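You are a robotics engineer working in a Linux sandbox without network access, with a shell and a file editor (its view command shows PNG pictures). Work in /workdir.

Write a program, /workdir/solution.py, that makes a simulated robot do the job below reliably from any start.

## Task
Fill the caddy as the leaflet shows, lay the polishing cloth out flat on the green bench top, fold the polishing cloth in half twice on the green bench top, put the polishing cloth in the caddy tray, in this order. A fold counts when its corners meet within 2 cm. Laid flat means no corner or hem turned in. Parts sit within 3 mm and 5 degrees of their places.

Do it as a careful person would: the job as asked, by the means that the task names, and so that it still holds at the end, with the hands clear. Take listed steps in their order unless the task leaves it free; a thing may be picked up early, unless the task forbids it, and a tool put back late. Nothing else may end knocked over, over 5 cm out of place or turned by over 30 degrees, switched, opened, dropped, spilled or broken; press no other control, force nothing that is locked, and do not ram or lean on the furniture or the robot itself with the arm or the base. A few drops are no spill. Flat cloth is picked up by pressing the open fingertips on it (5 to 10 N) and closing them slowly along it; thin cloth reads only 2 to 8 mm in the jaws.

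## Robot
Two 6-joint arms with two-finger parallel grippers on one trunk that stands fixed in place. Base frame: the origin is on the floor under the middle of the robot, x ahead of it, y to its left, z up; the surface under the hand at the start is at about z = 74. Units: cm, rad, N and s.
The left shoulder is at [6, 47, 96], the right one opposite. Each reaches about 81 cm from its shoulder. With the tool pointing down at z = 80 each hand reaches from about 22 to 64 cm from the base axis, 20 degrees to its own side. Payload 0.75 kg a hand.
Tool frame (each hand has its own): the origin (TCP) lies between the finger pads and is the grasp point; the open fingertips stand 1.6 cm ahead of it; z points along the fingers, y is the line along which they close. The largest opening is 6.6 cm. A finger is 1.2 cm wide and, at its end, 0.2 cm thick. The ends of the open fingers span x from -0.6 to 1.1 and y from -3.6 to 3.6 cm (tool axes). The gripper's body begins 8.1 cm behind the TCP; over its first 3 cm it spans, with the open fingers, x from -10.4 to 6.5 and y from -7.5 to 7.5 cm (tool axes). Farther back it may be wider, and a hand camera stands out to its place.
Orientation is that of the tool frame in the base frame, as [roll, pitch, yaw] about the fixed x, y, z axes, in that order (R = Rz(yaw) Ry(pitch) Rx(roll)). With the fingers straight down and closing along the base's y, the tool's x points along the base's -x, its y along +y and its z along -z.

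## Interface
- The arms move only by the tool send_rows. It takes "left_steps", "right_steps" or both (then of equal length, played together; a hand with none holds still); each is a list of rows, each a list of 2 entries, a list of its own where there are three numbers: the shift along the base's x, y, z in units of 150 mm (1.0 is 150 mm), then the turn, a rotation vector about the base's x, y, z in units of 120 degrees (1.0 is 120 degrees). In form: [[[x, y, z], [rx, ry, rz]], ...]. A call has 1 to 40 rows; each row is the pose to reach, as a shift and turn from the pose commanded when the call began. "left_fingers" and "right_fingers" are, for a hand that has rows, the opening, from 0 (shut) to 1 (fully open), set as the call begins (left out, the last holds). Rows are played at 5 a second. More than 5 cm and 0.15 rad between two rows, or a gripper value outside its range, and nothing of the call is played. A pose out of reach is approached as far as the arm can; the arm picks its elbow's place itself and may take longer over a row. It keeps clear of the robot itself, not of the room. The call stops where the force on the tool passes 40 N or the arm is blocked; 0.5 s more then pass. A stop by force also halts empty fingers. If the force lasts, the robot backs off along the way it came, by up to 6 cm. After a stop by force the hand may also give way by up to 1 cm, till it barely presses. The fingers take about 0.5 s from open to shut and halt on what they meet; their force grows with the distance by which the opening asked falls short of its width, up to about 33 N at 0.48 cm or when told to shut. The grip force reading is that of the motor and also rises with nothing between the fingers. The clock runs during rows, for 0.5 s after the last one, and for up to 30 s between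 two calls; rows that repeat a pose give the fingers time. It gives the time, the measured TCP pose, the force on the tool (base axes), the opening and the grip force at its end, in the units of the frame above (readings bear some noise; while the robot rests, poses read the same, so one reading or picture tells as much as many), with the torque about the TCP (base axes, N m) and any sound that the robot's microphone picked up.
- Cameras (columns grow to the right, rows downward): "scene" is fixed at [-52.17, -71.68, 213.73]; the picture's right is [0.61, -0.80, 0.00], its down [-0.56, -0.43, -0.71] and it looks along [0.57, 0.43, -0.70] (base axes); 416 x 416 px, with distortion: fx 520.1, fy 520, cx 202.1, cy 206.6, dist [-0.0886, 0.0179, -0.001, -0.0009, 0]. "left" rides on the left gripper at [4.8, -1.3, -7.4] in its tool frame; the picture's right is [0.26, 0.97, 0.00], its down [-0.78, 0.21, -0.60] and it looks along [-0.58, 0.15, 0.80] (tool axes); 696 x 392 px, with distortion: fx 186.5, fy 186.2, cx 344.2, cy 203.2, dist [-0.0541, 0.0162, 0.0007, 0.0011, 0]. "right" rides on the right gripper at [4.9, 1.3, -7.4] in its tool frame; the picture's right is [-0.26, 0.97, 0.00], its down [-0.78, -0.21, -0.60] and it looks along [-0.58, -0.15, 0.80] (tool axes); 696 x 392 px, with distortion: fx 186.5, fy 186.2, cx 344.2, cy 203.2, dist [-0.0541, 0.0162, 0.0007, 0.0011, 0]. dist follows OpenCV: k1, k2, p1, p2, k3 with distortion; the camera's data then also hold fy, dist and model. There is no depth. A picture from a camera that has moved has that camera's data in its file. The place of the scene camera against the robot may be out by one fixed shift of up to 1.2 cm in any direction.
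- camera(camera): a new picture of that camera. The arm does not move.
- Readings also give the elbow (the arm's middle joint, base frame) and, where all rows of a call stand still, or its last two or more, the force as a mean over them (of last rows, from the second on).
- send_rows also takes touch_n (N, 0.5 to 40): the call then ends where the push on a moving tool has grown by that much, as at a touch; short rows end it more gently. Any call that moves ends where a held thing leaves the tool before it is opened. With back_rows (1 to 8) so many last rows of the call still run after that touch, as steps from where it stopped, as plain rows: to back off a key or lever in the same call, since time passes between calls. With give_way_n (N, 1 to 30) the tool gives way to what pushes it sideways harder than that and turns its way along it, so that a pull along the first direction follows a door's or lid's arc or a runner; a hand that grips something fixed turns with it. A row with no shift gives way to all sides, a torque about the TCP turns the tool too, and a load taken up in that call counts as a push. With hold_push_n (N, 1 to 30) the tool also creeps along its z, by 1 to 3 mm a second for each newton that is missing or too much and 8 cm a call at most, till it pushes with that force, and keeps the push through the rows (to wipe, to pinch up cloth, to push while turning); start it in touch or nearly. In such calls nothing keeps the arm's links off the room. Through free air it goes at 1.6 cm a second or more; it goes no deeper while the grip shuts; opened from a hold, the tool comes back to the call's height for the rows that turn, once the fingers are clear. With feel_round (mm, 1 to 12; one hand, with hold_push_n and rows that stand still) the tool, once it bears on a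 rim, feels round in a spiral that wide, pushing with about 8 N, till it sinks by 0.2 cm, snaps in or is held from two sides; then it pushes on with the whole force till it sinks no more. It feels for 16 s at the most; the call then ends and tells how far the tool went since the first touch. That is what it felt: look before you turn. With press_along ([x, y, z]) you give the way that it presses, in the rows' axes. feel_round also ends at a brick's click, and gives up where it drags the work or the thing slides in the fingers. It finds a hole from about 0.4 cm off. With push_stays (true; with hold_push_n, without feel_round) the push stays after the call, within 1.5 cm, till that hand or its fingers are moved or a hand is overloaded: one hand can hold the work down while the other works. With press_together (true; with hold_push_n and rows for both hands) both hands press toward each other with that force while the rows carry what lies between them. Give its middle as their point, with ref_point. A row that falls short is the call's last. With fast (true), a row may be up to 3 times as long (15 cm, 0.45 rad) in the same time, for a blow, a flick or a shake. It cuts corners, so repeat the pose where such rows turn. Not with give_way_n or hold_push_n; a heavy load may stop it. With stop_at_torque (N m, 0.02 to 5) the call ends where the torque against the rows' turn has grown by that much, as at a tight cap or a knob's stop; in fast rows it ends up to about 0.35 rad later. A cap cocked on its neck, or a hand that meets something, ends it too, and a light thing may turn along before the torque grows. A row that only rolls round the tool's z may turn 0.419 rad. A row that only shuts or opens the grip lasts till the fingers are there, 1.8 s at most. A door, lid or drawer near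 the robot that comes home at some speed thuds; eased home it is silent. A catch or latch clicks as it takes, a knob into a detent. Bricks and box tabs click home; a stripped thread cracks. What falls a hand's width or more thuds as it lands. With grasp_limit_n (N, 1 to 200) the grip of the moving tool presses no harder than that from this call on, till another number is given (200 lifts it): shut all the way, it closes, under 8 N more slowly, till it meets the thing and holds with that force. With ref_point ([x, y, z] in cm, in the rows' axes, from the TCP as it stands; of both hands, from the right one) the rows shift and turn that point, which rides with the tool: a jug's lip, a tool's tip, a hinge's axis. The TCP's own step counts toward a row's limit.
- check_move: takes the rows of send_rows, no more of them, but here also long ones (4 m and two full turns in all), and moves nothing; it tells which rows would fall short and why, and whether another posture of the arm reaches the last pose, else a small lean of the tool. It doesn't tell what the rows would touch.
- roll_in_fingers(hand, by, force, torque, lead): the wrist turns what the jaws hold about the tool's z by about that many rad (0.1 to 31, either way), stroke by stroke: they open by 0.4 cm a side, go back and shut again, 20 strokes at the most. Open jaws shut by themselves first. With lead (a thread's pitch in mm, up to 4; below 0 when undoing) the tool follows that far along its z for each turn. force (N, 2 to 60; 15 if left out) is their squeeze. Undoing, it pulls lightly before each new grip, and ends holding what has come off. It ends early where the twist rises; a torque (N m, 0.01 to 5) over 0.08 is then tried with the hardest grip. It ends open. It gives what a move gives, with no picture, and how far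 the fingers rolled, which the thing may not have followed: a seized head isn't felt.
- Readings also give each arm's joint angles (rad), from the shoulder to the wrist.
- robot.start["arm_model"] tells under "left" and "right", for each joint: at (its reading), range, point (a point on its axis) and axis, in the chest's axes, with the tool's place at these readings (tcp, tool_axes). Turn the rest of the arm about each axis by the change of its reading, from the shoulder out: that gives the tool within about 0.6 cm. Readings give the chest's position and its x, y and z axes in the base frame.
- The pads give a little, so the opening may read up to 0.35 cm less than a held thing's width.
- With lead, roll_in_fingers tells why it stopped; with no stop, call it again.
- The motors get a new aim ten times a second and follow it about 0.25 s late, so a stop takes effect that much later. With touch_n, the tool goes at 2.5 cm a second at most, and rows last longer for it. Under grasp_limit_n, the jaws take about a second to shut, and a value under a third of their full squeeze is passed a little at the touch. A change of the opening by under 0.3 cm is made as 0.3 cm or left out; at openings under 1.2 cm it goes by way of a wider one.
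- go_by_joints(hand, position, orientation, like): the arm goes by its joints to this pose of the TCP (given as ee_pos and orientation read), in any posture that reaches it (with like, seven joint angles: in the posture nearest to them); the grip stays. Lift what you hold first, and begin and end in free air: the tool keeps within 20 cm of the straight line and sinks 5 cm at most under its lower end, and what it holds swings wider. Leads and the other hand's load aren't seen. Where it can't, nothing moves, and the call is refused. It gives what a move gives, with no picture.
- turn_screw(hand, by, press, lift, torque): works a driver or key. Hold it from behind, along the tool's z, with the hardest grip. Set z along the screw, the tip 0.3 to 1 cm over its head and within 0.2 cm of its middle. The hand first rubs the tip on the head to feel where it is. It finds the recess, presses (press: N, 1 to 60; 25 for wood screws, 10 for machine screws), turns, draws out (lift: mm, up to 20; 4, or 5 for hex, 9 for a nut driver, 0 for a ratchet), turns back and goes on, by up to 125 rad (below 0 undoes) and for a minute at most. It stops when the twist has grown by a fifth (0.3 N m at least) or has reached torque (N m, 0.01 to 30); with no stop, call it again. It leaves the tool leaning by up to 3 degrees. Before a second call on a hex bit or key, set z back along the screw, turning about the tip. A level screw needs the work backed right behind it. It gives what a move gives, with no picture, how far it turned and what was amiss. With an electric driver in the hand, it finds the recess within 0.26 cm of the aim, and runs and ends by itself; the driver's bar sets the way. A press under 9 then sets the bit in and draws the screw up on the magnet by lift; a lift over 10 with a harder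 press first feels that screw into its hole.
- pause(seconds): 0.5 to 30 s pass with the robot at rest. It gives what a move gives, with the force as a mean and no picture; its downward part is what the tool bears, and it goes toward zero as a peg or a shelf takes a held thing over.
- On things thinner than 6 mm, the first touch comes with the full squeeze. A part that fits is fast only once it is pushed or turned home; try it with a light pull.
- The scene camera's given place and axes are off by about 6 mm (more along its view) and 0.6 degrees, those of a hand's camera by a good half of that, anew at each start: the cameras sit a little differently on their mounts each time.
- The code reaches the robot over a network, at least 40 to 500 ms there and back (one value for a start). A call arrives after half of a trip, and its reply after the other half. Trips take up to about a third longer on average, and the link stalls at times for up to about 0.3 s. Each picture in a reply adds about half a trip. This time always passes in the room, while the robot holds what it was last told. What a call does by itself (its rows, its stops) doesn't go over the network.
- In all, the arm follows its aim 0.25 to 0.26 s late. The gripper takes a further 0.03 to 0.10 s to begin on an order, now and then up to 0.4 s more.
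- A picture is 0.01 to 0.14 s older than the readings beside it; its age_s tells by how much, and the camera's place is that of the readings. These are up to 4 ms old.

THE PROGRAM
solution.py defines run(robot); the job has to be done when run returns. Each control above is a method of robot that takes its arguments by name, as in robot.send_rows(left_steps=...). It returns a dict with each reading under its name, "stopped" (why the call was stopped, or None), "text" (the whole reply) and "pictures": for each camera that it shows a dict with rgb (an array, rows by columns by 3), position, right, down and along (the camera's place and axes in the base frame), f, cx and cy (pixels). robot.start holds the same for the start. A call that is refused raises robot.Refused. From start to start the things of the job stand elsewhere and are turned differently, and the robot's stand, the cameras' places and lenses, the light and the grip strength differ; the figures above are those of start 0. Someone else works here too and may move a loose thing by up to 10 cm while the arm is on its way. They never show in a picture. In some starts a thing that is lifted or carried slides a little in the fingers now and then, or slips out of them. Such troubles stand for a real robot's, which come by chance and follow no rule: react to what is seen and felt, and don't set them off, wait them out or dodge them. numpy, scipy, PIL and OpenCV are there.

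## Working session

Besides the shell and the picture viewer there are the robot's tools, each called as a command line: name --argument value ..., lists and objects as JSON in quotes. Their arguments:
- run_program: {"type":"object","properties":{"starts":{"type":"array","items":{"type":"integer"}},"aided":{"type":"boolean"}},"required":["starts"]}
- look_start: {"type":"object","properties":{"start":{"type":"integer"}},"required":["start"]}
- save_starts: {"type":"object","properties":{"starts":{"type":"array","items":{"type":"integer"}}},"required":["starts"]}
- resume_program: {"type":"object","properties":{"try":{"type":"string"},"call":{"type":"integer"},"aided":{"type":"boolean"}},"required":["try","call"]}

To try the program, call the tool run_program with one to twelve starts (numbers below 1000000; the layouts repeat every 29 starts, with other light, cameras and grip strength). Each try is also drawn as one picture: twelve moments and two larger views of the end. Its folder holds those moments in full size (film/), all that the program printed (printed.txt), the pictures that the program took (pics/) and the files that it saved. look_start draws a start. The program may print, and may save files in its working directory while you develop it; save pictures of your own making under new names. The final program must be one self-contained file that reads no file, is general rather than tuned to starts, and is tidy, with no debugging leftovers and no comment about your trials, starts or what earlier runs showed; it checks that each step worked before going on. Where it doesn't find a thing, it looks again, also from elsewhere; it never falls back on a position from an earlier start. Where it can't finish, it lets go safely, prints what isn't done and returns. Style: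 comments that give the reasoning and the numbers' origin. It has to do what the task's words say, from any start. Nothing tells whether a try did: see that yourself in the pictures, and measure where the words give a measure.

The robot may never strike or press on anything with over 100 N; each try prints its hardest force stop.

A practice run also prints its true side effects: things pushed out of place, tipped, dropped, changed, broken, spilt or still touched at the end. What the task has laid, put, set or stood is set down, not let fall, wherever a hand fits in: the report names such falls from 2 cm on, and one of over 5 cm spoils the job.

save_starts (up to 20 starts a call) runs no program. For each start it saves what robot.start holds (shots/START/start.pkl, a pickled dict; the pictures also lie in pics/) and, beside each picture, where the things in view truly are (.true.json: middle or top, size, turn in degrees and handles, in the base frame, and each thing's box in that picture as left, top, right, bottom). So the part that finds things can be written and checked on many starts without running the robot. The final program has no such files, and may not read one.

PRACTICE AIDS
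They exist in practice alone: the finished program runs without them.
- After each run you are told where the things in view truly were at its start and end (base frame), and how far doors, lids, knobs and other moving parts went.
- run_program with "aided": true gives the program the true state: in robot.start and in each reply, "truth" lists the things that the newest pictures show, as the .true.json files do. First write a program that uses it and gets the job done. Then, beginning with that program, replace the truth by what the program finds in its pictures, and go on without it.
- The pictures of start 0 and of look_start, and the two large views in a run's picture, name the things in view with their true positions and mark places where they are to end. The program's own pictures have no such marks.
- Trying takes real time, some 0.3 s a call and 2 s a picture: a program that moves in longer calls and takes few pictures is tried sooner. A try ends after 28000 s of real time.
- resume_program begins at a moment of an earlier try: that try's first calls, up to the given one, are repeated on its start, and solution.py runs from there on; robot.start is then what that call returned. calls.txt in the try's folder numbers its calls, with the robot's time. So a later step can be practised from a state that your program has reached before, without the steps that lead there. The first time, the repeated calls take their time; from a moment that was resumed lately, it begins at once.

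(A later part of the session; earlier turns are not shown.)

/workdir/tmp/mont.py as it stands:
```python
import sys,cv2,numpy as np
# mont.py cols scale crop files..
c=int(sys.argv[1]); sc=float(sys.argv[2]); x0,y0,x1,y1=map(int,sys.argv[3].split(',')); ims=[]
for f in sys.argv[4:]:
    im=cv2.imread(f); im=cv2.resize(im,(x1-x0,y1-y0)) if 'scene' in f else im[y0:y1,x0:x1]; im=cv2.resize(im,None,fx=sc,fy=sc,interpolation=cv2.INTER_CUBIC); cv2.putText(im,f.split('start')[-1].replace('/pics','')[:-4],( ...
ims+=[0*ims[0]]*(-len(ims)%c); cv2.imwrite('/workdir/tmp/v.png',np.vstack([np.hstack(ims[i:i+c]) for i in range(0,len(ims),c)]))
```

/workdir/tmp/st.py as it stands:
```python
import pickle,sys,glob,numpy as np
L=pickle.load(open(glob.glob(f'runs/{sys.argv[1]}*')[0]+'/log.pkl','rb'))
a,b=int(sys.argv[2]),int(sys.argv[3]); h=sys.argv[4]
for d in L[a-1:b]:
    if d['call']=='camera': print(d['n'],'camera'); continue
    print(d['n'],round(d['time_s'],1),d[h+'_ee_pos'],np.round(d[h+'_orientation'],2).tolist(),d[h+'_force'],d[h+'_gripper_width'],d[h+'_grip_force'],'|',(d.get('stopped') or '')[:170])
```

```bash
cd /workdir; cat src/j_hands.py
```

```text
# ---------------------------------------------------------------- handling the cloth

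TOUCH_Z = BENCH_Z + 0.2               # of a fingertip that touches the cloth
PINCH = 4.0                           # the opening that a pinch begins with
INSET = 1.2                           # how far inside a corner the outer fingertip stands
WIDE = 4.5                            # the opening for a scoop, and for a pinch that is to be a fold
BIASES = (0.0, -0.012, 0.012)         # the calibration may leave the hand half a degree off level
PRESS = dict(hold_push_n=7, press_along=[0, 0, -1])       # within the 5 to 10 N that cloth asks for


def on_tips(spot, rot):
    """The tool pose whose fingertips' lowest edge is at the spot."""
    return spot - rot @ [0.25 + 0.85 * np.clip(-5 * rot[2, 0], -1, 1), 0, TIP], rot


def tips_of(pose):
    return pose[0] + pose[1][:, 2] * TIP


def yaw_of(rot):
    """The heading that a tilted hand has when it is set upright."""
    return heading(turn_onto(rot[:, 2], -UP) @ rot[:, 1]) - np.pi / 2


def hands_gap(a, b):
    """The least distance between two hands at these poses."""
    balls = hand_balls(PINCH)
    one, other = (p + balls[:, :3] @ rot.T for p, rot in (a, b))
    return (norm(one[:, None] - other) - balls[:, 3] - balls[:, 3:]).min()


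def glide(end, trailing, length, drag):
    """The way to its end for a hold on hanging cloth of this length, which is laid out trailing.

    The numbers are those of a chain drawn over a rough top, so the cloth stays just taut; its
    lower edge is dragged a little as well, which rolls out what has landed turned under.
    """
    return [end + trailing * (length * ahead + drag * undragged) + UP * length * height
            for height, ahead, undragged in ((1.03, 1, 1), (0.87, 0.67, 0.7), (0.66, 0.4, 0.5),
                                             (0.38, 0.16, 0.25), (0.17, 0.05, 0.08))]


class Pinch:
    """One hand pinching the cloth near a point of its outline, where the cloth runs inward.

    With both fingertips on the cloth, the top layer comes up as a pleat. With a dip, the hand
    leans so that only its outer fingertip is down, beside the edge: that scoops up all layers.
    """

    def __init__(self, arm, tip, inward, spot, yaw, opening, dip=0.0, lean=0.0):
        self.arm, self.tip, self.inward, self.spot = arm, tip, inward, at_height(spot, TOUCH_Z)
        self.yaw, self.opening, self.dip, self.lean = yaw, opening, dip, lean
        across = flat(yaw + np.pi / 2)
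        self.across = across if across @ inward > 0 else -across
        self.fingers = self.spot + np.outer([1, -1], self.across) * opening / 2      # inner, outer
        # The place on the flat cloth that the shut fingertips hold.
        self.hold = at_height(self.spot if dip else self.fingers[0], BENCH_Z)
        # To reach farther, the hand tilts about the jaws' line, which keeps the fingertips' heights.
        bearing = arm.bearing(spot)
        for self.tilt in np.arange(lean, 0.85, 0.07):
            rot = rot_of(np.cross(self.across, UP) * dip) @ tool(yaw, self.tilt * np.sign(np.cos(yaw - bearing)))
            self.pose = on_tips(self.spot + UP * max(np.sin(abs(dip)) * opening / 2 - 0.1 * (dip > 0), 0), rot)
            if arm.reaches(lifted(self.pose, 6)) and arm.reaches((self.pose[0] + 0.5 * flat(bearing), self.pose[1])):
                break

    def moved(self, tip, inward=None):
        """The same pinch for the cloth lying with its tip elsewhere, and perhaps turned."""
        turn = 0.0 if inward is None else heading(inward) - heading(self.inward)
        return Pinch(self.arm, tip, rot_z(turn) @ self.inward, tip + rot_z(turn) @ (self.spot - self.tip),
                     self.yaw + turn, self.opening, self.dip, self.lean)


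class Handling:
    """Looking at the cloth, pinching it up, carrying it and letting it go."""

    def __init__(self, work):
        self.work, self.rig, self.scene = work, work.rig, work.scene
        self.left, self.right = work.left, work.right

    def view_of(self, arm, target, distance=42):
        """A picture with the target in the middle of the part that the fingers leave free."""
        bearing = arm.bearing(target)
        target = at_height(target, BENCH_Z) - flat(bearing) * 0.07 * distance
        for tilt in (5, 15, 25, 35, 45, 55, 65):
            pose = aimed(target, distance, bearing, tilt)
            if arm.reaches(pose):
                break
        self.work.go(arm, pose, opening=0, speed=26)
        self.rig.last_view = self.rig.look(arm); return self.rig.last_view  # say(
        return self.rig.look(arm)

    def see_front(self, views):
        """Measure the bench's front edge again, where the cloth is folded; the green begins 0.35 cm behind it."""
        xs = self.scene.front + np.arange(-1.2, 1.9, 0.05)
        green = bare = np.zeros(len(xs))
        for view in views:
            pixels = view.project(grid(xs, np.arange(-28, 2, 0.25), BENCH_Z), spread=3.0)
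            seen = ((sample(view.free, pixels) > 0.99) & (sample(yellow(view), pixels) < 0.2)).all(0)
            green, bare = green + sample(view.bench(), pixels) @ seen, bare + seen.sum()
        if bare[0] > 12 and green[-1] - green[0] > 0.5 * bare[0]:
            self.scene.front = xs[np.cumsum(green - (green[0] + green[-1]) / 2).argmin()] - 0.35
        say("  front", self.scene.front, bare[0], green[0], green[-1])

    def survey(self, near):
        """The cloth's outline, from as many views as it takes to see all of it."""
        views, targets = [], []
        elsewhere = [np.array([x, self.scene.caddy[1] + y, BENCH_Z]) for y in (-50, -28, -72) for x in (36, 56)]
        for _ in range(8):
            targets.append(at_height(near, BENCH_Z))
            views.append(self.view_of(self.right, near))
            outline = Outline(views, self.scene)
            unseen = outline.points[outline.hidden] if outline.area > 40 else np.array(elsewhere)
            gaps = norm(unseen[:, None] - targets).min(1)
            if gaps.max(initial=0) < 5:
                break
            # Aimed beyond the hidden stretch, the next view shows what the cloth has there.
            near = unseen[gaps.argmax()] + 4 * unit(unseen[gaps.argmax()] - outline.middle) * (outline.area > 40)
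        outline.views = views  # say(
        if outline.area <= 40:
            raise Trouble("the cloth was not found on the bench")
        self.see_front(views)
        return outline

    def rate(self, pinch):
        """How awkward a pinch is; infinite if it can't be made."""
        cost = 0.5 * posture_cost(pinch.arm, pinch.pose, 6, 0.22, 2.88) + 1.5 * pinch.tilt
        cost += 0.15 * abs(wrap(pinch.yaw - pinch.arm.bearing(pinch.spot)))
        if not np.isfinite(cost) or pinch.fingers[:, 0].min() < self.scene.front + 0.5:
            return np.inf
        balls = hand_balls(pinch.opening)
        gap = self.scene.clearance([lifted(pinch.pose, 0.5)], balls[balls[:, 2] < -0.9])[0]
        return cost if gap > 0.8 and self.scene.caddy_distance(pinch.fingers).min() > 1.2 else np.inf

    def choices(self, arm, tip, inward, spots, opening=PINCH, ending=None):
        """(cost, pinch) for each of (spot, the jaws' line, cost), with the hand either way round.

        ending is the tip and inward direction that the cloth is to be laid down with.
        """
        found = []
        for spot, across, cost in spots:
            for side in (1, -1):
                pinch = Pinch(arm, tip, inward, spot, heading(across) + side * np.pi / 2, opening)
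                total = cost + self.rate(pinch) + (self.rate(pinch.moved(*ending)) if ending else 0)
                if np.isfinite(total):
                    # It should be possible still if the cloth is found a little farther away.
                    found.append((total + min(self.rate(pinch.moved(tip + 1.5 * flat(arm.bearing(tip)))), 3.0), pinch))
        return found

    def at_corner(self, arm, outline, tip, inward, inset=INSET):
        """The choices with both fingertips on a corner; along its diagonal they often slide over it."""
        near = (tip + grid(*[np.arange(-9, 9.1, 0.2)] * 2, 0.0)).reshape(-1, 3)
        spots = []
        for turn in np.arange(-1.6, 1.3, 0.4):
            across = flat(heading(inward) + turn)
            fingers = near + across * PINCH / 2 * np.array([1, -1])[:, None, None]
            depth = np.minimum(outline.depth(fingers), fingers[..., 0] - self.scene.front).min(0)
            spot = near[(norm(near - tip) + 10 * np.maximum(0.7 * inset - depth, 0)).argmin()]
            spots.append((spot, across, abs(abs(turn) - 0.8)))
        return self.choices(arm, tip, inward, spots)

    @staticmethod
    def best_of(*choices, beside=None):
        """The best pinches, one from each hand's choices, that keep the hands clear of each other."""
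        for picks in sorted(product(*choices), key=lambda picks: sum(cost for cost, _ in picks)):
            poses = [pinch.pose for _, pinch in picks] + ([beside] if beside else [])
            if len(poses) < 2 or min(hands_gap(lifted(poses[0], up), poses[1]) for up in (-2, 2)) > 3:
                return [pinch for _, pinch in picks]
        raise Trouble("the hands can't reach the cloth")

    def hover(self, pinch, height=6):
        self.work.go(pinch.arm, self.scene.raised(pinch.arm, pinch.pose, height), opening=pinch.opening)
        return self.rig.look(pinch.arm)

    def press(self, pinches, opened, rows, slide=0.0, dips=(0.0, 0.0), sink=0.0, apart=0.0, **options):
        """Bear on the bench with the jaws set to a share of their opening, sliding outward by slide.

        The hands lean farther outward by dips, about their wrists, whose joints stick least.
        """
        options = {**PRESS, **options}
        for pinch, dip in zip(pinches, dips):
            turn = np.cross(pinch.across, UP) * dip
            shift = np.cross(turn, pinch.pose[1][:, 2] * WRIST_TO_TCP)
            way = np.array([0, apart * pinch.arm.side, -sink]) - slide * pinch.across
            options[pinch.arm.name + "_steps"] = [
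                [((shift + way * min(row / 3, 1)) / 15).tolist(), (turn / np.radians(120)).tolist()]
                for row in range(1, rows + 1)]
            options[pinch.arm.name + "_fingers"] = min(opened * pinch.opening / MAX_OPENING, 1.0)
        self.rig.send(**options)
        for pinch in pinches:
            pinch.arm.lead = np.zeros(6)
            pinch.arm.resync()
            pinch.arm.goal = pinch.arm.pose

    def lines(self, ways, speed, **options):
        """Straight moves of the hands in step, as {arm: [poses]}."""
        return self.rig.play({arm: arm.line(*poses, speed=speed) for arm, poses in ways.items()}, **options)

    def touch_down(self, pinches):
        """Come down onto the cloth from 1.2 cm above; creeping alone, a joint might stick."""
        if not all(np.isfinite(posture_cost(p.arm, p.pose, 0, 0.18, 2.92)) for p in pinches):
            raise Trouble("the cloth is out of reach")
        self.lines({p.arm: [lifted(p.pose, 1.2)] for p in pinches}, 9, hold=1)
        for pinch in pinches:
            self.rig.settle(pinch.arm, lifted(pinch.pose, 1.2), 0.25, 2)
        self.lines({p.arm: [lifted(p.pose, -0.15)] for p in pinches}, 4, hold=1, free=False)

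    def level(self, pinches, opened, bias=0.0):
        """Bear on the bench with both fingertips: a degree off level, one is above the thin cloth."""
        for rows in (4, 3, 3, 3):
            lines = [p.arm.pose[1][:, 1] * np.sign(p.arm.pose[1][:, 1] @ p.across) for p in pinches]
            lacks = np.array([p.dip + bias - np.arcsin(line[2]) for p, line in zip(pinches, lines)])
            say("   level", np.degrees(lacks))
            if rows == 3 and np.abs(lacks).max() < 0.005:
                break
            self.press(pinches, opened, rows, dips=lacks * (np.abs(lacks) > 0.003))

    def pinch_up(self, *pinches, bias=0.0):
        """Press the open fingertips down, shut them along the cloth and tell whether they hold it."""
        self.touch_down(pinches)
        self.level(pinches, 1, bias)
        say("  pressed", [(p.arm.pose[0] - p.pose[0], p.arm.force[2]) for p in pinches])
        self.press(pinches, 0, 4)
        say("  shut", [(p.arm.pose[0] - p.pose[0], p.arm.width, p.arm.grip) for p in pinches])
        self.lines({p.arm: [lifted(p.pose, 2.2)] for p in pinches}, 6, hold=1)
        say("  up", [p.arm.width for p in pinches], self.rig.robot.t, true_cloth(self))
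        return all(self.holds(pinch.arm) for pinch in pinches)

    def take(self, pinch, outline, radius=5.0):
        """Make a pinch where the hand's own camera shows its place to be, and return it."""
        planned = pinch
        for bias in BIASES:
            shift, fit = outline.shift_in(self.hover(pinch), planned.tip, radius, pinch.tip - planned.tip)
            pinch = planned.moved(planned.tip + shift)
            say("  hover", pinch.arm.name, self.rig.robot.n, shift[:2], fit, "yaw", np.degrees([pinch.yaw, pinch.tilt, heading(pinch.across) - heading(pinch.inward)]).round(), true_tip(self, pinch.tip))
            if fit < 0.3:
                raise Trouble("the cloth is not where it was")
            if self.pinch_up(pinch, bias=bias):
                return pinch
        raise Trouble("the cloth couldn't be pinched up")

    @staticmethod
    def holds(arm):
        """Empty jaws read 0.00 and one layer of the cloth 0.06 cm."""
        return 0.03 < arm.width < 2.5

    @staticmethod
    def holding(arm, spot, yaw, lean):
        """Joint angles that bring the fingertips to the spot, tilted by lean or as the reach asks, or None."""
        bearing = arm.bearing(spot)
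        best = (np.inf, None)
        for tilt in np.arange(lean, 1.9, 0.05):
            # Kept in the arm's own plane, the hand passes smoothly through the straight wrist.
            rot = tool(bearing, tilt, np.clip(wrap(bearing - yaw), -2.7, 2.7))
            q = arm.inverse((spot - rot[:, 2] * TIP, rot))
            if q is not None and arm.within_limits(q):
                best = min(best, (tilt + 4 * max(0.7 - q[2], 0), q), key=lambda b: b[0])
        return best[1]

    def carry(self, ways, speed=14.0, hold=1, lean=0.0):
        """Lead the hands in step along {arm: [(fingertips' spot, heading), ...]}; lean is one for all or one each."""
        qs = {}
        for (arm, way), least in zip(ways.items(), np.broadcast_to(lean, len(ways))):
            keys = np.array([[*spot, arm.bearing(spot) + wrap(turn - arm.bearing(spot)), least]
                             for spot, turn in [(tips_of(arm.pose), yaw_of(arm.pose[1])), *way]])
            keys[0, 4] = max(np.arccos(np.clip(-arm.pose[1][2, 2], -1, 1)), least)
            dense = np.vstack([np.linspace(a, b, 9)[1:] for a, b in zip(keys, keys[1:])])
            path = [self.holding(arm, key[:3], *key[3:]) for key in dense]
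            if any(q is None for q in path):
                raise Trouble(f"the {arm.name} hand can't reach as far as the cloth is to go")
            qs[arm] = np.array([arm.angles] + path)
        spans = [[max(norm(b[0] - a[0]) / (speed / 5), norm(vector_of(b[1] @ a[1].T)) / 0.11, 1e-6)
                  for a, b in zip(map(arm.forward, q), map(arm.forward, q[1:]))] for arm, q in qs.items()]
        ends = np.r_[0, np.cumsum(np.max(spans, axis=0))]
        shares = np.pad(np.linspace(0, ends[-1], int(ends[-1]) + 2), (3, 4), "edge")
        # Averaged over a second, the hanging cloth's period, the way doesn't set it swinging.
        paths = {arm: np.array([np.convolve(np.interp(shares, ends, column), [0.2] * 5, "valid")
                                for column in q.T]).T for arm, q in qs.items()}
        stopped = self.rig.play(paths, hold=hold)
        if stopped and any(norm(arm.pose[0] - arm.forward(q[-1])[0]) > 1.5 for arm, q in qs.items()):
            raise Trouble(f"the hands were stopped: {stopped}")
        if not all(self.holds(arm) for arm in ways):
            raise Trouble("the cloth has slipped out")

    def undo(self, *pinches):
        """Set pinches down where they belong and open them while pressing, which draws the pleat out.

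        The shut jaws hold the cloth where the inner fingertip took it, so that one is to stay put.
        """
        shut = [pinch.moved(pinch.tip + pinch.fingers[0] - pinch.spot) for pinch in pinches]
        self.touch_down(shut)
        self.level(shut, 0)
        self.press(shut, 1.1, 5, slide=0.5 + shut[0].opening / 2, apart=0.3)
        say("  undone", [(p.arm.pose[0] - p.pose[0], p.arm.width) for p in pinches])
        self.lines({p.arm: [self.scene.raised(p.arm, p.arm.pose, 7)] for p in shut}, 10)

    def release(self, outwards, opening=2.4, steps=((0.6, 0.1), (1, 0.6))):
        """Open {arm: shift} and draw back by that much, in steps of (share, rise): that lays the held fold over."""
        for arm in outwards:
            self.rig.jaws(arm, opening)
        self.rig.play({arm: arm.swing(*[self.scene.raised(arm, (arm.goal[0] + way * out, arm.goal[1]), up)
                                        for out, up in (*steps, (1, 7))], speed=8)
                       for arm, way in outwards.items()})
```

```bash
cd /workdir; p=runs/055_start482/pics; python3 tmp/mont.py 3 1.0 130,20,600,392 $p/237_right.png $p/250_right.png $p/265_right.png $p/270_right.png $p/272_left.png $p/273_right.png $p/280_right.png $p/282_right.png $p/263_left.png
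```

```text
(no output)
```

View /workdir/tmp/v.png

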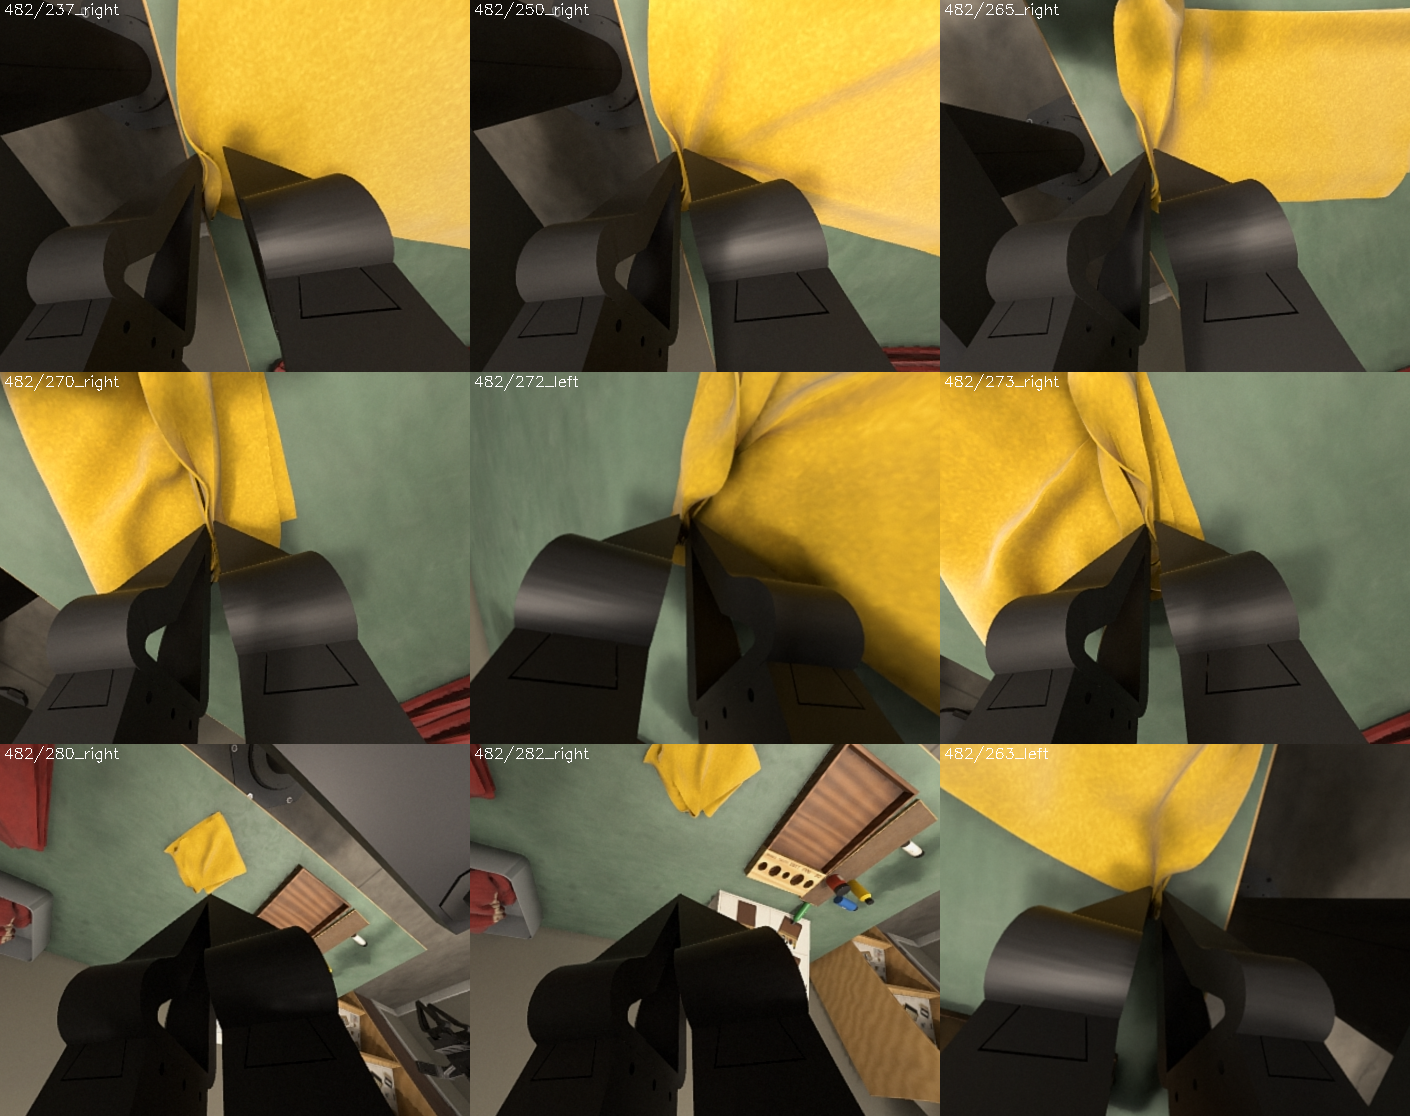

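```bash
cd /workdir; p=runs/055_start482; ls $p $p/film | tr '\n' ' '; python3 - <<'E'
import cv2,numpy as np
p='/workdir/runs/055_start482/pics/'
a=cv2.imread(p+'280_right.png')[70:190,270:400]; b=cv2.imread(p+'282_right.png')[0:120,280:410]; c=cv2.imread(p+'273_right.png')[60:300,230:490]
cv2.imwrite('/workdir/tmp/v.png',np.hstack([cv2.resize(x,(520,480),interpolation=cv2.INTER_CUBIC) for x in (c,a,b)]))
E
python3 tmp/st.py 055 270 279 right | cut -c1-200
```

```text
runs/055_start482: calls.txt film film.png log.pkl log.txt pics printed.txt solution.py top_0020.png top_0091.png  runs/055_start482/film: 00_354s.png 01_374s.png 02_374s.png 03_396s.png 04_418s.png 05_418s.png 06_440s.png 07_440s.png 08_464s.png 09_489s.png 10_489s.png 11_504s.png 
```

View /workdir/tmp/v.png

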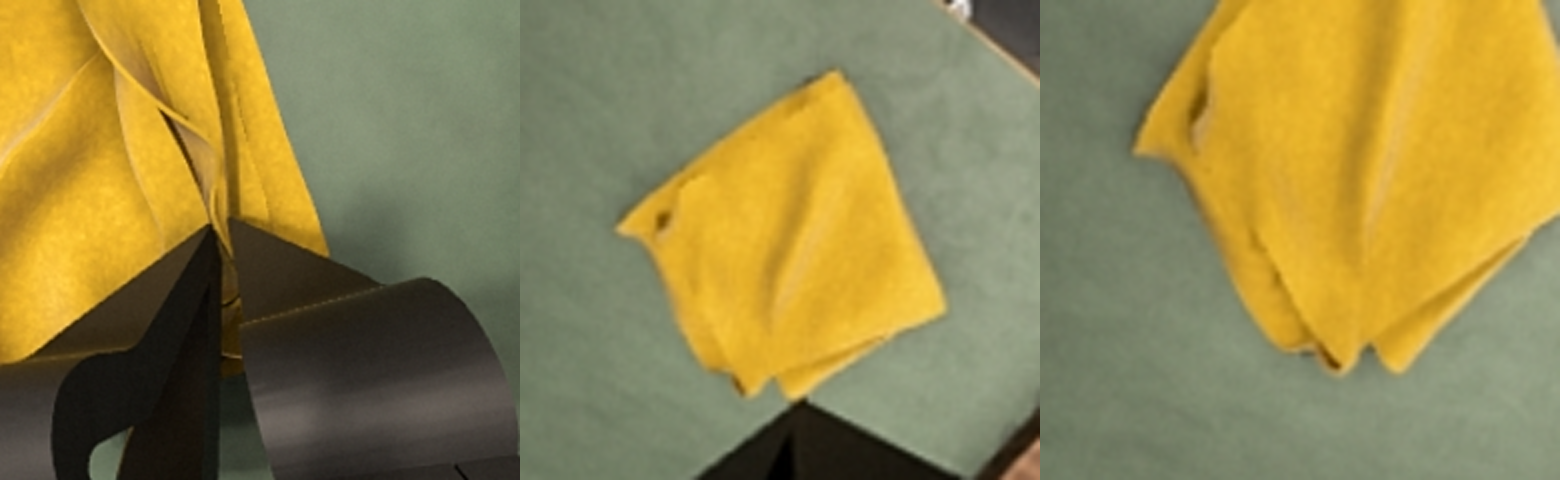

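```bash
cd /workdir
cat src/i_cloth.py src/k_spread.py
```

```text
# ---------------------------------------------------------------- seeing the cloth

SIDE = 31.5                           # of the square cloth, as measured in the pictures
CELL = 0.2                            # of the maps of the bench


def yellow(view):
    """How much each pixel looks like the cloth; overexposed, it is paler and greener."""
    bright = ramp(view.val, 220, 250)
    return view.hue_near(45 + 4 * bright, 11 + 4 * bright) * ramp(view.sat + 0.15 * bright, 0.4, 0.6)


def crossing(a, u, b, v):
    """Where two level lines meet, each given as a point and a direction."""
    return a + u * np.cross(b - a, v)[2] / (np.cross(u, v)[2] + 1e-9)


class Outline:
    """The cloth's outline on the bench, from one or more views."""

    def __init__(self, views, scene, in_tray=False):
        xs, ys = np.arange(12, 90, CELL), scene.caddy[1] + np.arange(-90, 15, CELL)
        cells = grid(xs, ys, BENCH_Z + (CADDY_FLOOR + 0.5 if in_tray else 0.1))
        cloth, seen = np.ones(cells.shape[:2], np.float32), np.zeros(cells.shape[:2], bool)
        for view in views:
            colour, free = cv2.split(sample(np.dstack([yellow(view), view.free]).astype(np.float32),
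                                            view.project(cells, spread=3.0)))
            # What stands up from the bench hides some of it, but never the same part in all views.
            cloth = np.where(free > 0.99, np.minimum(cloth, colour), cloth)
            seen |= free > 0.99
        # The caddy's pale block and the oil in it look much like the cloth.
        before_block = (cells - at_height(scene.caddy, 0)) @ flat(scene.caddy[2]) < BLOCK_X - 0.3
        seen &= before_block if in_tray else scene.caddy_distance(cells) > 0.3
        mask = cv2.morphologyEx(((cloth > 0.5) & seen).astype(np.uint8), cv2.MORPH_CLOSE, np.ones((3, 3)))
        contours = cv2.findContours(mask, cv2.RETR_EXTERNAL, cv2.CHAIN_APPROX_NONE)[0]
        contour = max(contours, key=cv2.contourArea, default=np.zeros((1, 1, 2), np.int32))
        mask = cv2.drawContours(0 * mask, [contour], 0, 1, -1)
        self.area, self.middle, self.origin = mask.sum() * CELL ** 2, cells[mask > 0].mean(0), cells[0, 0]
        inside, outside = (cv2.distanceTransform(m, cv2.DIST_L2, cv2.DIST_MASK_PRECISE) for m in (mask, 1 - mask))
        self.depths = (inside - outside + 0.5 - mask) * CELL
        rows, columns = contour[:, 0, 1], contour[:, 0, 0]
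        hidden = cv2.dilate((~seen).astype(np.uint8), np.ones((5, 5)))[rows, columns]
        # Points 0.25 cm apart, counterclockwise as seen from above.
        points = gaussian_filter1d(cells[rows, columns], 1.0, axis=0, mode="wrap")
        way = np.r_[0, np.cumsum(norm(np.diff(points, axis=0)))]
        steps = np.arange(0, way[-1] + 0.01, 0.25)
        self.points = np.array([np.interp(steps, way, column) for column in points.T]).T
        self.hidden = np.interp(steps, way, hidden) > 0

    def depth(self, points):
        """How far the points lie inside the outline; negative outside."""
        return sample(self.depths + 50, (points - self.origin)[..., 1::-1] / CELL) - 50

    def inward(self, i):
        return np.cross(UP, self.line(i - 8, i + 9)[1])

    def line(self, first, last):
        """A point and the direction of the line through a run of the outline, and its crookedness."""
        run = np.take(self.points, np.arange(first, last), axis=0, mode="wrap")
        _, spread, axes = np.linalg.svd(run - run.mean(0), full_matrices=False)
        return run.mean(0), axes[0] * np.sign(axes[0] @ (run[-1] - run[0])), spread[1] / np.sqrt(len(run))

    def corners(self):
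        """The outline's tips as (doubt, tip, inward direction, index), the likest to a corner first."""
        before, after = (unit(np.roll(self.points, k, 0) - self.points) for k in (10, -10))
        sharp = (before * after).sum(1) - 2 * (np.cross(after, before)[:, 2] < 0)
        found = []
        while sharp.max() > -0.7:
            i = sharp.argmax()
            sharp[np.arange(i - 10, i + 11) % len(sharp)] = -2
            if np.take(self.hidden, np.arange(i - 6, i + 7), mode="wrap").any():
                continue
            doubt = 0
            for length in (24, 12):   # a true corner has straight edges at a right angle
                (a, u, bend_a), (b, v, bend_b) = self.line(i - length, i - 1), self.line(i + 2, i + length + 1)
                doubt += abs(np.arcsin(np.clip(u @ v, -1, 1))) + 3 * (bend_a + bend_b)
            tip = crossing(a, u, b, v)
            found.append((doubt, tip if norm(tip - self.points[i]) < 1 else self.points[i], unit(v - u), i))
        return sorted(found, key=lambda corner: corner[0])

    def longest_edge(self, outward):
        """A point on the longest straight edge that faces about outward, and its counterclockwise direction."""
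        hull = cv2.convexHull(self.points[:, :2].astype(np.float32))
        ends = cv2.approxPolyDP(hull, 0.7, True)[:, 0]
        ends = np.c_[ends, self.points[:len(ends), 2]]
        edges = np.roll(ends, -1, 0) - ends
        i = (norm(edges) * np.maximum(np.cross(unit(edges), UP) @ outward - 0.6, 0) ** 0.25).argmax()
        return ends[i], unit(edges[i])

    def quadrangle(self):
        """Near left, near right, far right and far left corner, and the outline's worst gap to them."""
        box = cv2.boxPoints(cv2.minAreaRect(self.points[:, :2].astype(np.float32)))
        box = np.c_[box, self.points[:4, 2]]
        box = box[np.argsort([wrap(heading(p - box.mean(0)) - np.radians(270)) for p in box])]
        lines = []
        for a, b in zip(box, np.roll(box, -1, 0)):
            first, last = (norm(self.points - (a + (b - a) * share)).argmin() for share in (0.12, 0.88))
            lines.append(self.line(first, first + max((last - first) % len(self.points), 3))[:2])
        corners = np.array([crossing(*lines[i - 1], *lines[i]) for i in range(4)])
        return corners, np.abs(self.depth(np.linspace(corners, np.roll(corners, -1, 0), 40))).max()

    def shift_in(self, view, near, radius, guess=np.zeros(3)):
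        """How far a new view shows the outline round a point to have shifted, and how well it fits.

        Shifts within 4 cm of the guess are tried. The fit is 1 if all that is seen agrees.
        """
        steps = CELL * np.arange(-20 - int(radius / CELL), 21 + int(radius / CELL))
        cells = grid(near[0] + steps, near[1] + steps, self.origin[2])
        colour, free = cv2.split(sample(np.dstack([yellow(view), view.free]).astype(np.float32),
                                        view.project(cells + guess, spread=3.0)))
        depth, seen = self.depth(cells[20:-20, 20:-20]), np.float32(free > 0.99)
        pattern = np.float32(np.sign(depth) * (np.abs(depth) < 1.5) * (norm(cells[20:-20, 20:-20] - near) < radius))
        agree = cv2.matchTemplate((2 * colour - 1) * seen, pattern, cv2.TM_CCORR)
        fit = agree / np.maximum(cv2.matchTemplate(seen, np.abs(pattern), cv2.TM_CCORR), 0.4 * np.abs(pattern).sum() + 1)
        shifts = grid(CELL * np.arange(-20, 21), CELL * np.arange(-20, 21), 0.0)
        best = np.unravel_index((fit - 0.01 * norm(shifts)).argmax(), fit.shape)
        return guess + shifts[best], fit[best]


class Hanging:
    """The cloth hanging from a point, as views from several sides show it."""

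    def __init__(self, views, top):
        steps = np.arange(-14, 14.1, 0.4)
        self.heights = np.arange(BENCH_Z + 6, top[2] - 8, 0.4)
        self.cells = np.stack(np.meshgrid(top[0] + steps, top[1] + steps, self.heights, indexing="ij"), -1)
        self.gaps = 0                 # how far each cell lies outside the views' outlines, in sum
        for view in views:
            pixels = view.project(self.cells)
            labels = cv2.connectedComponents(np.uint8(yellow(view) * view.free > 0.5))[1]
            plumb = sample(np.float32(labels), pixels[25:46:2, 25:46:2].round())
            counts = np.bincount(plumb.astype(int).ravel(), minlength=2)[1:]
            if counts.max() < 200:
                raise Trouble("the hanging cloth was not seen")
            outside = ~np.isin(labels, 1 + np.flatnonzero(counts > 0.2 * counts.max()))
            distance = sample(cv2.distanceTransform(np.uint8(outside), cv2.DIST_L2, 5) - 500, pixels) + 500
            self.gaps = self.gaps + distance * norm((top - view.pose[0])[:2]) / view.focal[0]
        # The cloth sways between the views, so a cell need not lie inside all outlines.
        self.tip = self.cells.reshape(-1, 3)[(self.cells[..., 2] + 0.8 * self.gaps).argmin()]
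        self.length = top[2] - self.tip[2]

    def section(self, height, radius=np.inf):
        """The cells that the cloth may fill at this height over its tip, within a radius of it."""
        level = np.abs(self.heights - self.tip[2] - height).argmin()
        cells = self.cells[:, :, level]
        gaps = np.where(norm((cells - self.tip)[..., :2]) < radius, self.gaps[:, :, level], np.inf)
        return cells[gaps < gaps.min() + 0.2]


# ---------------------------------------------------------------- spreading the cloth

NEAR_X = 28.5                         # where the spread cloth's near edge is to lie
AHEAD = np.array([1.0, 0.0, 0.0])
HANG = np.array([37.0, 0.0, 130.0])   # from here the cloth hangs within both hands' reach


def toward(degrees):
    return flat(np.radians(degrees))


class Spreading(Handling):
    """Lays the cloth out flat.

    Whatever hangs lowest is a corner, and under that hangs the opposite one. Stretched between
    the two, the cloth is laid down as a doubled triangle, whose top layer ends in a third corner.
    From two neighbouring corners it hangs open. Corners that trail as it is laid come to lie
    flat, so it is laid away from the robot first, and then back by those.
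    """

    def __init__(self, work):
        super().__init__(work)
        # The cloth's left edge: clear of the caddy, and where both hands reach it.
        self.edge = min(self.scene.caddy[1] - 15, 3.0)
        self.near = np.array([48, self.scene.caddy[1] - 53, BENCH_Z])
        # The near hem is laid a little stretched, or it keeps a wrinkle.
        self.endings = [(self.spot(NEAR_X, -0.3, 0.1), toward(-45)), (self.spot(NEAR_X, SIDE + 0.3, 0.1), toward(45))]

    def spot(self, x, across, height):
        """A point so far to the right of the cloth's left edge and so high over the bench."""
        return np.array([x, self.edge - across, BENCH_Z + height])

    def look(self, tag=""):
        self.work.park(self.left)
        outline = self.survey(self.near)
        self.near = outline.middle
        corners, gap = outline.quadrangle()  # say(
        dump(self, outline, tag); say("LOOK", tag, self.rig.robot.n, self.rig.robot.t, len(outline.views), round(outline.area / SIDE ** 2, 3), norm(corners - np.roll(corners, 1, 0)), round(float(gap), 2), true_cloth(self))
        return outline

    def hang_up(self, outline):
        """The right hand pinches the cloth near a tip of its outline, and lifts it."""
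        cells = (outline.middle + grid(*[np.arange(-24, 24.1, 0.75)] * 2, 0.0)).reshape(-1, 3)
        tips = np.array([tip for _, tip, _, _ in outline.corners()] or [outline.middle])
        costs = 3 * np.maximum(2.8 - outline.depth(cells), 0) + norm(cells[:, None] - tips).min(1)
        costs += np.maximum(norm((cells - self.right.shoulder)[:, :2]) - 56, 0) - 0.5 * norm(cells - outline.middle)
        costs += 3 * np.maximum(6 - self.scene.caddy_distance(cells), 0) + 3 * np.maximum(self.scene.front + 4 - cells[:, 0], 0)
        spot = cells[costs.argmin()]
        inward = unit(outline.middle - spot + 0.01 * AHEAD)
        lines = [(spot, flat(heading(inward) + turn), abs(turn)) for turn in (0, 0.5, -0.5, 1, -1)]
        pinch, = self.best_of(self.choices(self.right, spot, inward, lines, 5.0))
        self.work.go(self.right, self.scene.raised(self.right, pinch.pose, 12), opening=pinch.opening)
        say("  heap", true_tip(self, spot))
        if not self.pinch_up(pinch):
            raise Trouble("the cloth couldn't be pinched up")
        self.carry({self.right: [(at_height(0.8 * spot + 0.2 * HANG, 108), pinch.yaw),
                                 (HANG, self.right.bearing(HANG) + np.pi / 2)]}, 18)

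    def go_round(self, arm, turn):
        """Move the level, open hand on an arc round the hanging cloth, to point at it from there."""
        now = wrap(heading(arm.pose[1][:, 2]) - arm.bearing(HANG))
        turns = np.linspace(now, turn, 2 + int(abs(turn - now) / 0.2))[1:]
        self.rig.move(arm, *[aimed(at_height(HANG, 94), 18, arm.bearing(HANG) + t, 90) for t in turns], speed=25, hold=2)

    def look_round(self, arm, holder):
        """The cloth hanging from the other hand, seen from straight on and from both sides."""
        self.work.go(arm, aimed(at_height(HANG, 94), 18, arm.bearing(HANG), 90), opening=MAX_OPENING)
        views = [self.rig.look(arm)]
        for side in (-1, 1):
            self.go_round(arm, side * arm.side * np.pi / 4)
            views.append(self.rig.look(arm))
        hanging = Hanging(views, tips_of(holder.pose))
        say("HANG", arm.name, self.rig.robot.n, self.rig.robot.t, hanging.length, hanging.tip, true_cloth(self))
        if hanging.tip[2] < 102.5 or holder.pose[0][2] < HANG[2] - 5:
            return hanging
        # Seen from far below, a tip can't be told from what hangs in front of it.
        self.carry({holder: [(HANG - 12 * UP, yaw_of(holder.pose[1]))]})
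        return self.look_round(arm, holder)

    def take_tip(self, arm, hanging, height):
        """Shut the level jaws so high above the hanging cloth's tip, and tell whether they hold it."""
        tail, point = hanging.section(height + 1.4, 5), hanging.section(height, 3).mean(0)
        yaw = min(arm.bearing(HANG) + np.radians([45, -45]), key=lambda a: np.ptp(tail @ flat(a + np.pi / 2)))
        self.go_round(arm, yaw - arm.bearing(HANG))
        # Low down the wrist has to clear the robot's platform, higher up its straight posture.
        before, pose = (aimed(point, short, yaw, 75 + 1.2 * (point[2] - 88)) for short in (9, 0))
        self.rig.move(arm, before)
        self.rig.move(arm, pose, speed=10, hold=2)
        self.rig.shut(arm)
        say("  grip", arm.name, self.rig.robot.n, np.degrees(yaw).round(), arm.pose[0], arm.pose[0] - pose[0], arm.width, true_near(self, arm))
        if self.holds(arm):
            self.rig.move(arm, (pose[0], rot_z(arm.bearing(pose[0]) - yaw) @ pose[1]))
            return True
        self.rig.move(arm, before, opening=MAX_OPENING)
        self.go_round(arm, 0)
        return False

    def pass_on(self, arm, other, length):
        """The hand that holds the tip lifts it, as the other one lets go."""
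        # The old hold goes round and down to its own side first, so that the cloth doesn't fall far.
        spots = np.linspace(tips_of(arm.pose), at_height(HANG, 110), 4)[1:]
        aparts = min(0.88 * length, 27) * unit([[0, other.side, up] for up in (0.7, 0.1, -0.4)])
        self.carry({arm: [(spot, arm.bearing(spot)) for spot in spots],
                    other: [(spot, other.bearing(spot)) for spot in spots + aparts]}, 18, lean=0.6)
        self.rig.jaws(other, MAX_OPENING)
        self.rig.swing(other, (other.pose[0] - 12 * flat(other.bearing(HANG)) + 3 * UP, other.pose[1]))
        # From jaws that lie one above the other, the cloth hangs straightest.
        self.carry({arm: [(HANG, arm.bearing(HANG) - arm.side * np.pi / 2)]}, 12, hold=3)

    def take_diagonal(self):
        """Pass the cloth from hand to hand till they hold opposite corners; return how far apart."""
        free, holder, misses = self.left, self.right, 0
        for enough in (35, 35, 34, 33, 32, 32):
            hanging = self.look_round(free, holder)
            if not self.take_tip(free, hanging, 2.5 if misses else 1.6):
                # Turned another way, it shows another outline.
                misses += 1
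                yaw = holder.bearing(HANG) - holder.side * (0.5 if misses % 2 else 2.3)
                self.carry({holder: [(tips_of(holder.pose), yaw)]}, hold=5)
            elif hanging.length > enough:     # from a corner it hangs 44 cm, less the grip and its curling
                return min(hanging.length + (-0.4 if misses else 0.5), 38.5)
            else:
                self.pass_on(free, holder, hanging.length)
                free, holder, misses = holder, free, 0
        raise Trouble("two opposite corners were not found")

    def bring_both(self, ends, yaws, rises=(0.25, 0.55, 0.85, 1), shares=(0, 0.15, 0.55, 1), lean=0.0):
        """Bring both hands to their ends, upward first, with the cloth between them kept as taut."""
        starts, ends = np.array([tips_of(arm.pose) for arm in self.rig.arms]), np.array(ends)
        lines = np.array([starts[1] - starts[0], ends[1] - ends[0]])
        ways = {}
        for arm, start, end, yaw, side in zip(self.rig.arms, starts, ends, yaws, (-1, 1)):
            first = wrap(yaw_of(arm.pose[1]) - arm.bearing(start)) + arm.bearing(start)
            last = wrap(yaw - arm.bearing(end)) + arm.bearing(end)
            ways[arm] = []
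            for share, rise in zip(shares, rises):
                middle = starts.mean(0) + (ends - starts).mean(0) * [share, share, rise]
                half = unit([1 - share, share] @ unit(lines)) * ([1 - share, share] @ norm(lines)) / 2
                ways[arm].append((middle + side * half, first + (last - first) * share))
        self.carry(ways, 16, hold=4, lean=lean)
        say("  hang", self.rig.robot.t, np.degrees(yaws).round(), norm(lines[1]), true_cloth(self))

    def lay(self, ways, yaws, lean=0.0, above=3.0):
        """Lift the cloth till it hangs clear above the start of both hands' ways, and lead it along them."""
        self.bring_both([way[0] + above * UP for way in ways], yaws, lean=lean)
        self.rig.look()  # say(
        self.carry({arm: [(spot, yaw) for spot in way] for arm, way, yaw in zip(self.rig.arms, ways, yaws)}, 11, lean=lean)
        say("  laid", true_cloth(self))

    def lay_triangle(self, span):
        """Stretch the diagonal and lay the two halves on each other; the left hand keeps hold."""
        yaws, steps = (-np.pi / 2, np.pi / 2), (0.25, 0.5, 0.75, 1)
        self.bring_both([self.spot(44, 1.5 + across, 35) for across in (0, span)], yaws, steps, steps)
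        ways = [glide(self.spot(30, 1.5 + across, 0), AHEAD, 24, 3) for across in (0, span)]
        self.carry({arm: [(spot, yaw) for spot in (way[0] + 4 * UP, *way)]
                    for arm, way, yaw in zip(self.rig.arms, ways, yaws)}, 12, lean=0.35)
        self.release({self.right: 3 * toward(-90)})
        return self.spot(50, 1.5 + span / 2, 0)

    def take_apex(self, near):
        """The right hand pinches the triangle's top layer, which may end 7 cm short of the lower one."""
        pinch = None
        for depth in (0, 9, 6.5):
            if pinch:
                self.undo(pinch)
            outline = Outline([self.view_of(self.right, near - 3 * AHEAD, 30)], self.scene)
            outline.views = [self.rig.last_view]; dump(self, outline, "apex"); say("APEX", depth, self.rig.robot.n, self.rig.robot.t, true_cloth(self))
            points = outline.points[np.abs(outline.points[:, 1] - near[1]) < 13]
            if outline.area < 150 or not len(points):
                raise Trouble("the cloth's free corners were not seen")
            tip = points[points[:, 0].argmax()]
            if depth:
                spot = tip - AHEAD * np.clip(tip[0] - 36.5, 6.5, depth)
                spots = [(spot, flat(turn), abs(abs(turn) - 0.8)) for turn in np.arange(-1.2, 1.3, 0.4)]
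                choices = self.choices(self.right, tip, -AHEAD, spots)
            else:
                choices = self.at_corner(self.right, outline, tip, -AHEAD)
            pinch = self.take(self.best_of(choices, beside=self.left.pose)[0], outline, 9.0)
            if self.right.width < 0.29:       # a pleat of one layer reads up to 0.27 cm
                break
        return pinch

    def lay_away(self, lengths, acrosses, yaws):
        """Draw the cloth out away from the robot, from so far below each hand and right of its edge.

        Its lower end is let down in front of the bench, whose edge then combs the corners out.
        The hands stay above the bottles till the near hem is well on the bench, and sink short of them.
        """
        front = self.scene.front
        ways = [[self.spot(x, 1 + across, max(length - less, 10))
                 for x, less in ((front - 3.3, 1), (front - 3.3, 9), (33, 14), (44, 17), (56.5, 17.5))]
                + [self.spot(52.5, 1 + across, 5.5)] for length, across in zip(lengths, acrosses)]
        self.lay(ways, yaws, 0.25)
        self.release({arm: 0 * AHEAD for arm in self.rig.arms}, 3.0)
        self.near = self.spot(43, SIDE / 2, 0)

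    def near_corners(self, outline):
        """The outline's near left and near right tip, each as doubt, tip and inward direction."""
        corners, found = outline.corners(), []
        for way in (toward(135), toward(-135)):
            point = outline.points[(outline.points @ way).argmax()]
            close = [corner[:3] for corner in corners if norm(corner[1] - point) < 3]
            found.append(close[0] if close else (9.0, point, -way))
        say("  near", [(doubt, true_tip(self, tip), round(np.degrees(heading(inward)))) for doubt, tip, inward in found], norm(found[0][1] - found[1][1]))
        return found

    def take_both(self, outline, pinches):
        """Make two pinches, one after the other, since each draws the cloth along a little."""
        return [self.take(pinch, outline) for pinch in pinches]

    def turn_round(self, outline, corners):
        """Lay the cloth away from the robot by its near tips, so that the far ones come near."""
        pinches = self.best_of(*(self.at_corner(arm, outline, tip, inward, 1.8)
                                 for arm, (_, tip, inward) in zip(self.rig.arms, corners)))
        # Where the holds lie on the cloth, going by its near hem and the better of its corners.
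        point, hem = outline.longest_edge(-AHEAD)
        lengths = [SIDE - (pinch.hold - point) @ np.cross(UP, hem) for pinch in pinches]
        left = corners[0][1] if corners[0][0] < corners[1][0] else corners[1][1] - SIDE * hem
        acrosses = np.array([(pinch.spot - left) @ hem for pinch in pinches])
        say("  turn", np.degrees(heading(hem)), lengths, acrosses)
        pinches = self.take_both(outline, pinches)
        self.lay_away(np.clip(lengths, 17, 29), acrosses - acrosses[0] + np.clip(acrosses[0], 2, 7), [pinch.yaw for pinch in pinches])

    def lay_flat(self, outline, corners):
        """Let the cloth hang from its near hem and draw it out toward the robot."""
        choices, hem = [], unit(corners[1][1] - corners[0][1])
        square = np.cross(UP, hem)
        for arm, (_, tip, _), ending in zip(self.rig.arms, corners, self.endings):
            # Square to the hem and 2.5 cm from the corner, a pleat can be drawn out again.
            edge = outline.points[norm(outline.points - tip - hem * arm.side * 2.5).argmin()]
            choices.append(self.choices(arm, tip, unit(hem * arm.side + square),
                                        [(edge + square * (PINCH / 2 + 1), square, 0)], ending=ending))
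        pinches = self.take_both(outline, self.best_of(*choices))
        laid = [pinch.moved(*ending) for pinch, ending in zip(pinches, self.endings)]
        self.lay([glide(p.hold, AHEAD, NEAR_X + SIDE - p.hold[0], 4.5) for p in laid], [p.yaw for p in laid])
        self.undo(*laid)
        self.near = self.spot(NEAR_X + 14, SIDE / 2, 0)

    def open_out(self, outline):
        """Get from any heap to the cloth lying open."""
        self.hang_up(outline)
        pinch = self.take_apex(self.lay_triangle(self.take_diagonal()))
        span = max(norm(tips_of(self.left.pose) - tips_of(self.right.pose)), 22)
        self.lay_away([SIDE - 2, SIDE - 0.7 * norm(pinch.hold - pinch.tip)], [2, 1.5 + span], (-np.pi / 2, pinch.yaw))

    @staticmethod
    def lies_flat(outline):
        corners, gap = outline.quadrangle()
        return gap < 1.1 and np.abs(norm(corners - np.roll(corners, 1, 0)) - SIDE).max() < 1.3

    def spread(self, outline, anew=False):
        """Work on the cloth till it lies flat, and return its outline; anew, it is taken up in any case."""
        troubles, laid = 0, False
        for attempt in range(14):
            if self.lies_flat(outline) and (attempt or not anew):
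                return outline
            if self.rig.robot.t > LIMIT[0]: raise Abort("late")  # say(
            corners = self.near_corners(outline)
            apart = norm(corners[0][1] - corners[1][1])
            try:
                if outline.area < 0.55 * SIDE ** 2 or not 18 < apart < SIDE + 2 or troubles > 1:
                    last = "open_out"  # say(
                    if self.rig.robot.t > LIMIT[0] - 130: raise Abort("late")  # say(
                    laid = False
                    self.open_out(outline)
                elif not troubles and not laid and apart > SIDE - 1.5 and all(
                        doubt < 1.6 and tip[0] > self.scene.front + 1 for doubt, tip, _ in corners):
                    last = "lay_flat"  # say(
                    laid = True       # a hem that this leaves tucked under would stay so a second time
                    self.lay_flat(outline, corners)
                else:
                    last = "turn_round"  # say(
                    laid = False
                    self.turn_round(outline, corners)
                troubles = 0
            except Trouble as trouble:
                say("TROUBLE", last, trouble); last = "let_go"
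                troubles += 1
                self.let_go()
            outline = self.look(last)
        raise Trouble("the cloth wouldn't lie flat")

    def let_go(self):
        """After a mishap: lower what is still held onto the bench, open the jaws and rise."""
        holders = [arm for arm in self.rig.arms if self.holds(arm)]
        # One hand is enough to lower the cloth, and two might pull against each other.
        for arm in sorted(self.rig.arms, key=lambda arm: arm in holders[-1:]):
            if arm in holders[-1:] and tips_of(arm.pose)[2] > BENCH_Z + 4:
                # It is lifted clear of the caddy and the bench's edge, and let down on free bench.
                self.near = self.spot(42, 16 - 3 * arm.side, 3)
                spots = [at_height(0.7 * tips_of(arm.pose) + 0.3 * HANG, 118), at_height(self.near, 118), self.near]
                with suppress(Trouble):
                    self.carry({arm: [(spot, arm.bearing(spot)) for spot in spots]}, 16)
            self.rig.jaws(arm, 4.0)
            if arm.pose[0][2] < ABOVE_ALL:
                self.rig.swing(arm, self.scene.raised(arm, arm.pose, ABOVE_ALL - arm.pose[0][2]), speed=12)
            self.work.park(arm)
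LIMIT = [1e9]  # say(
```

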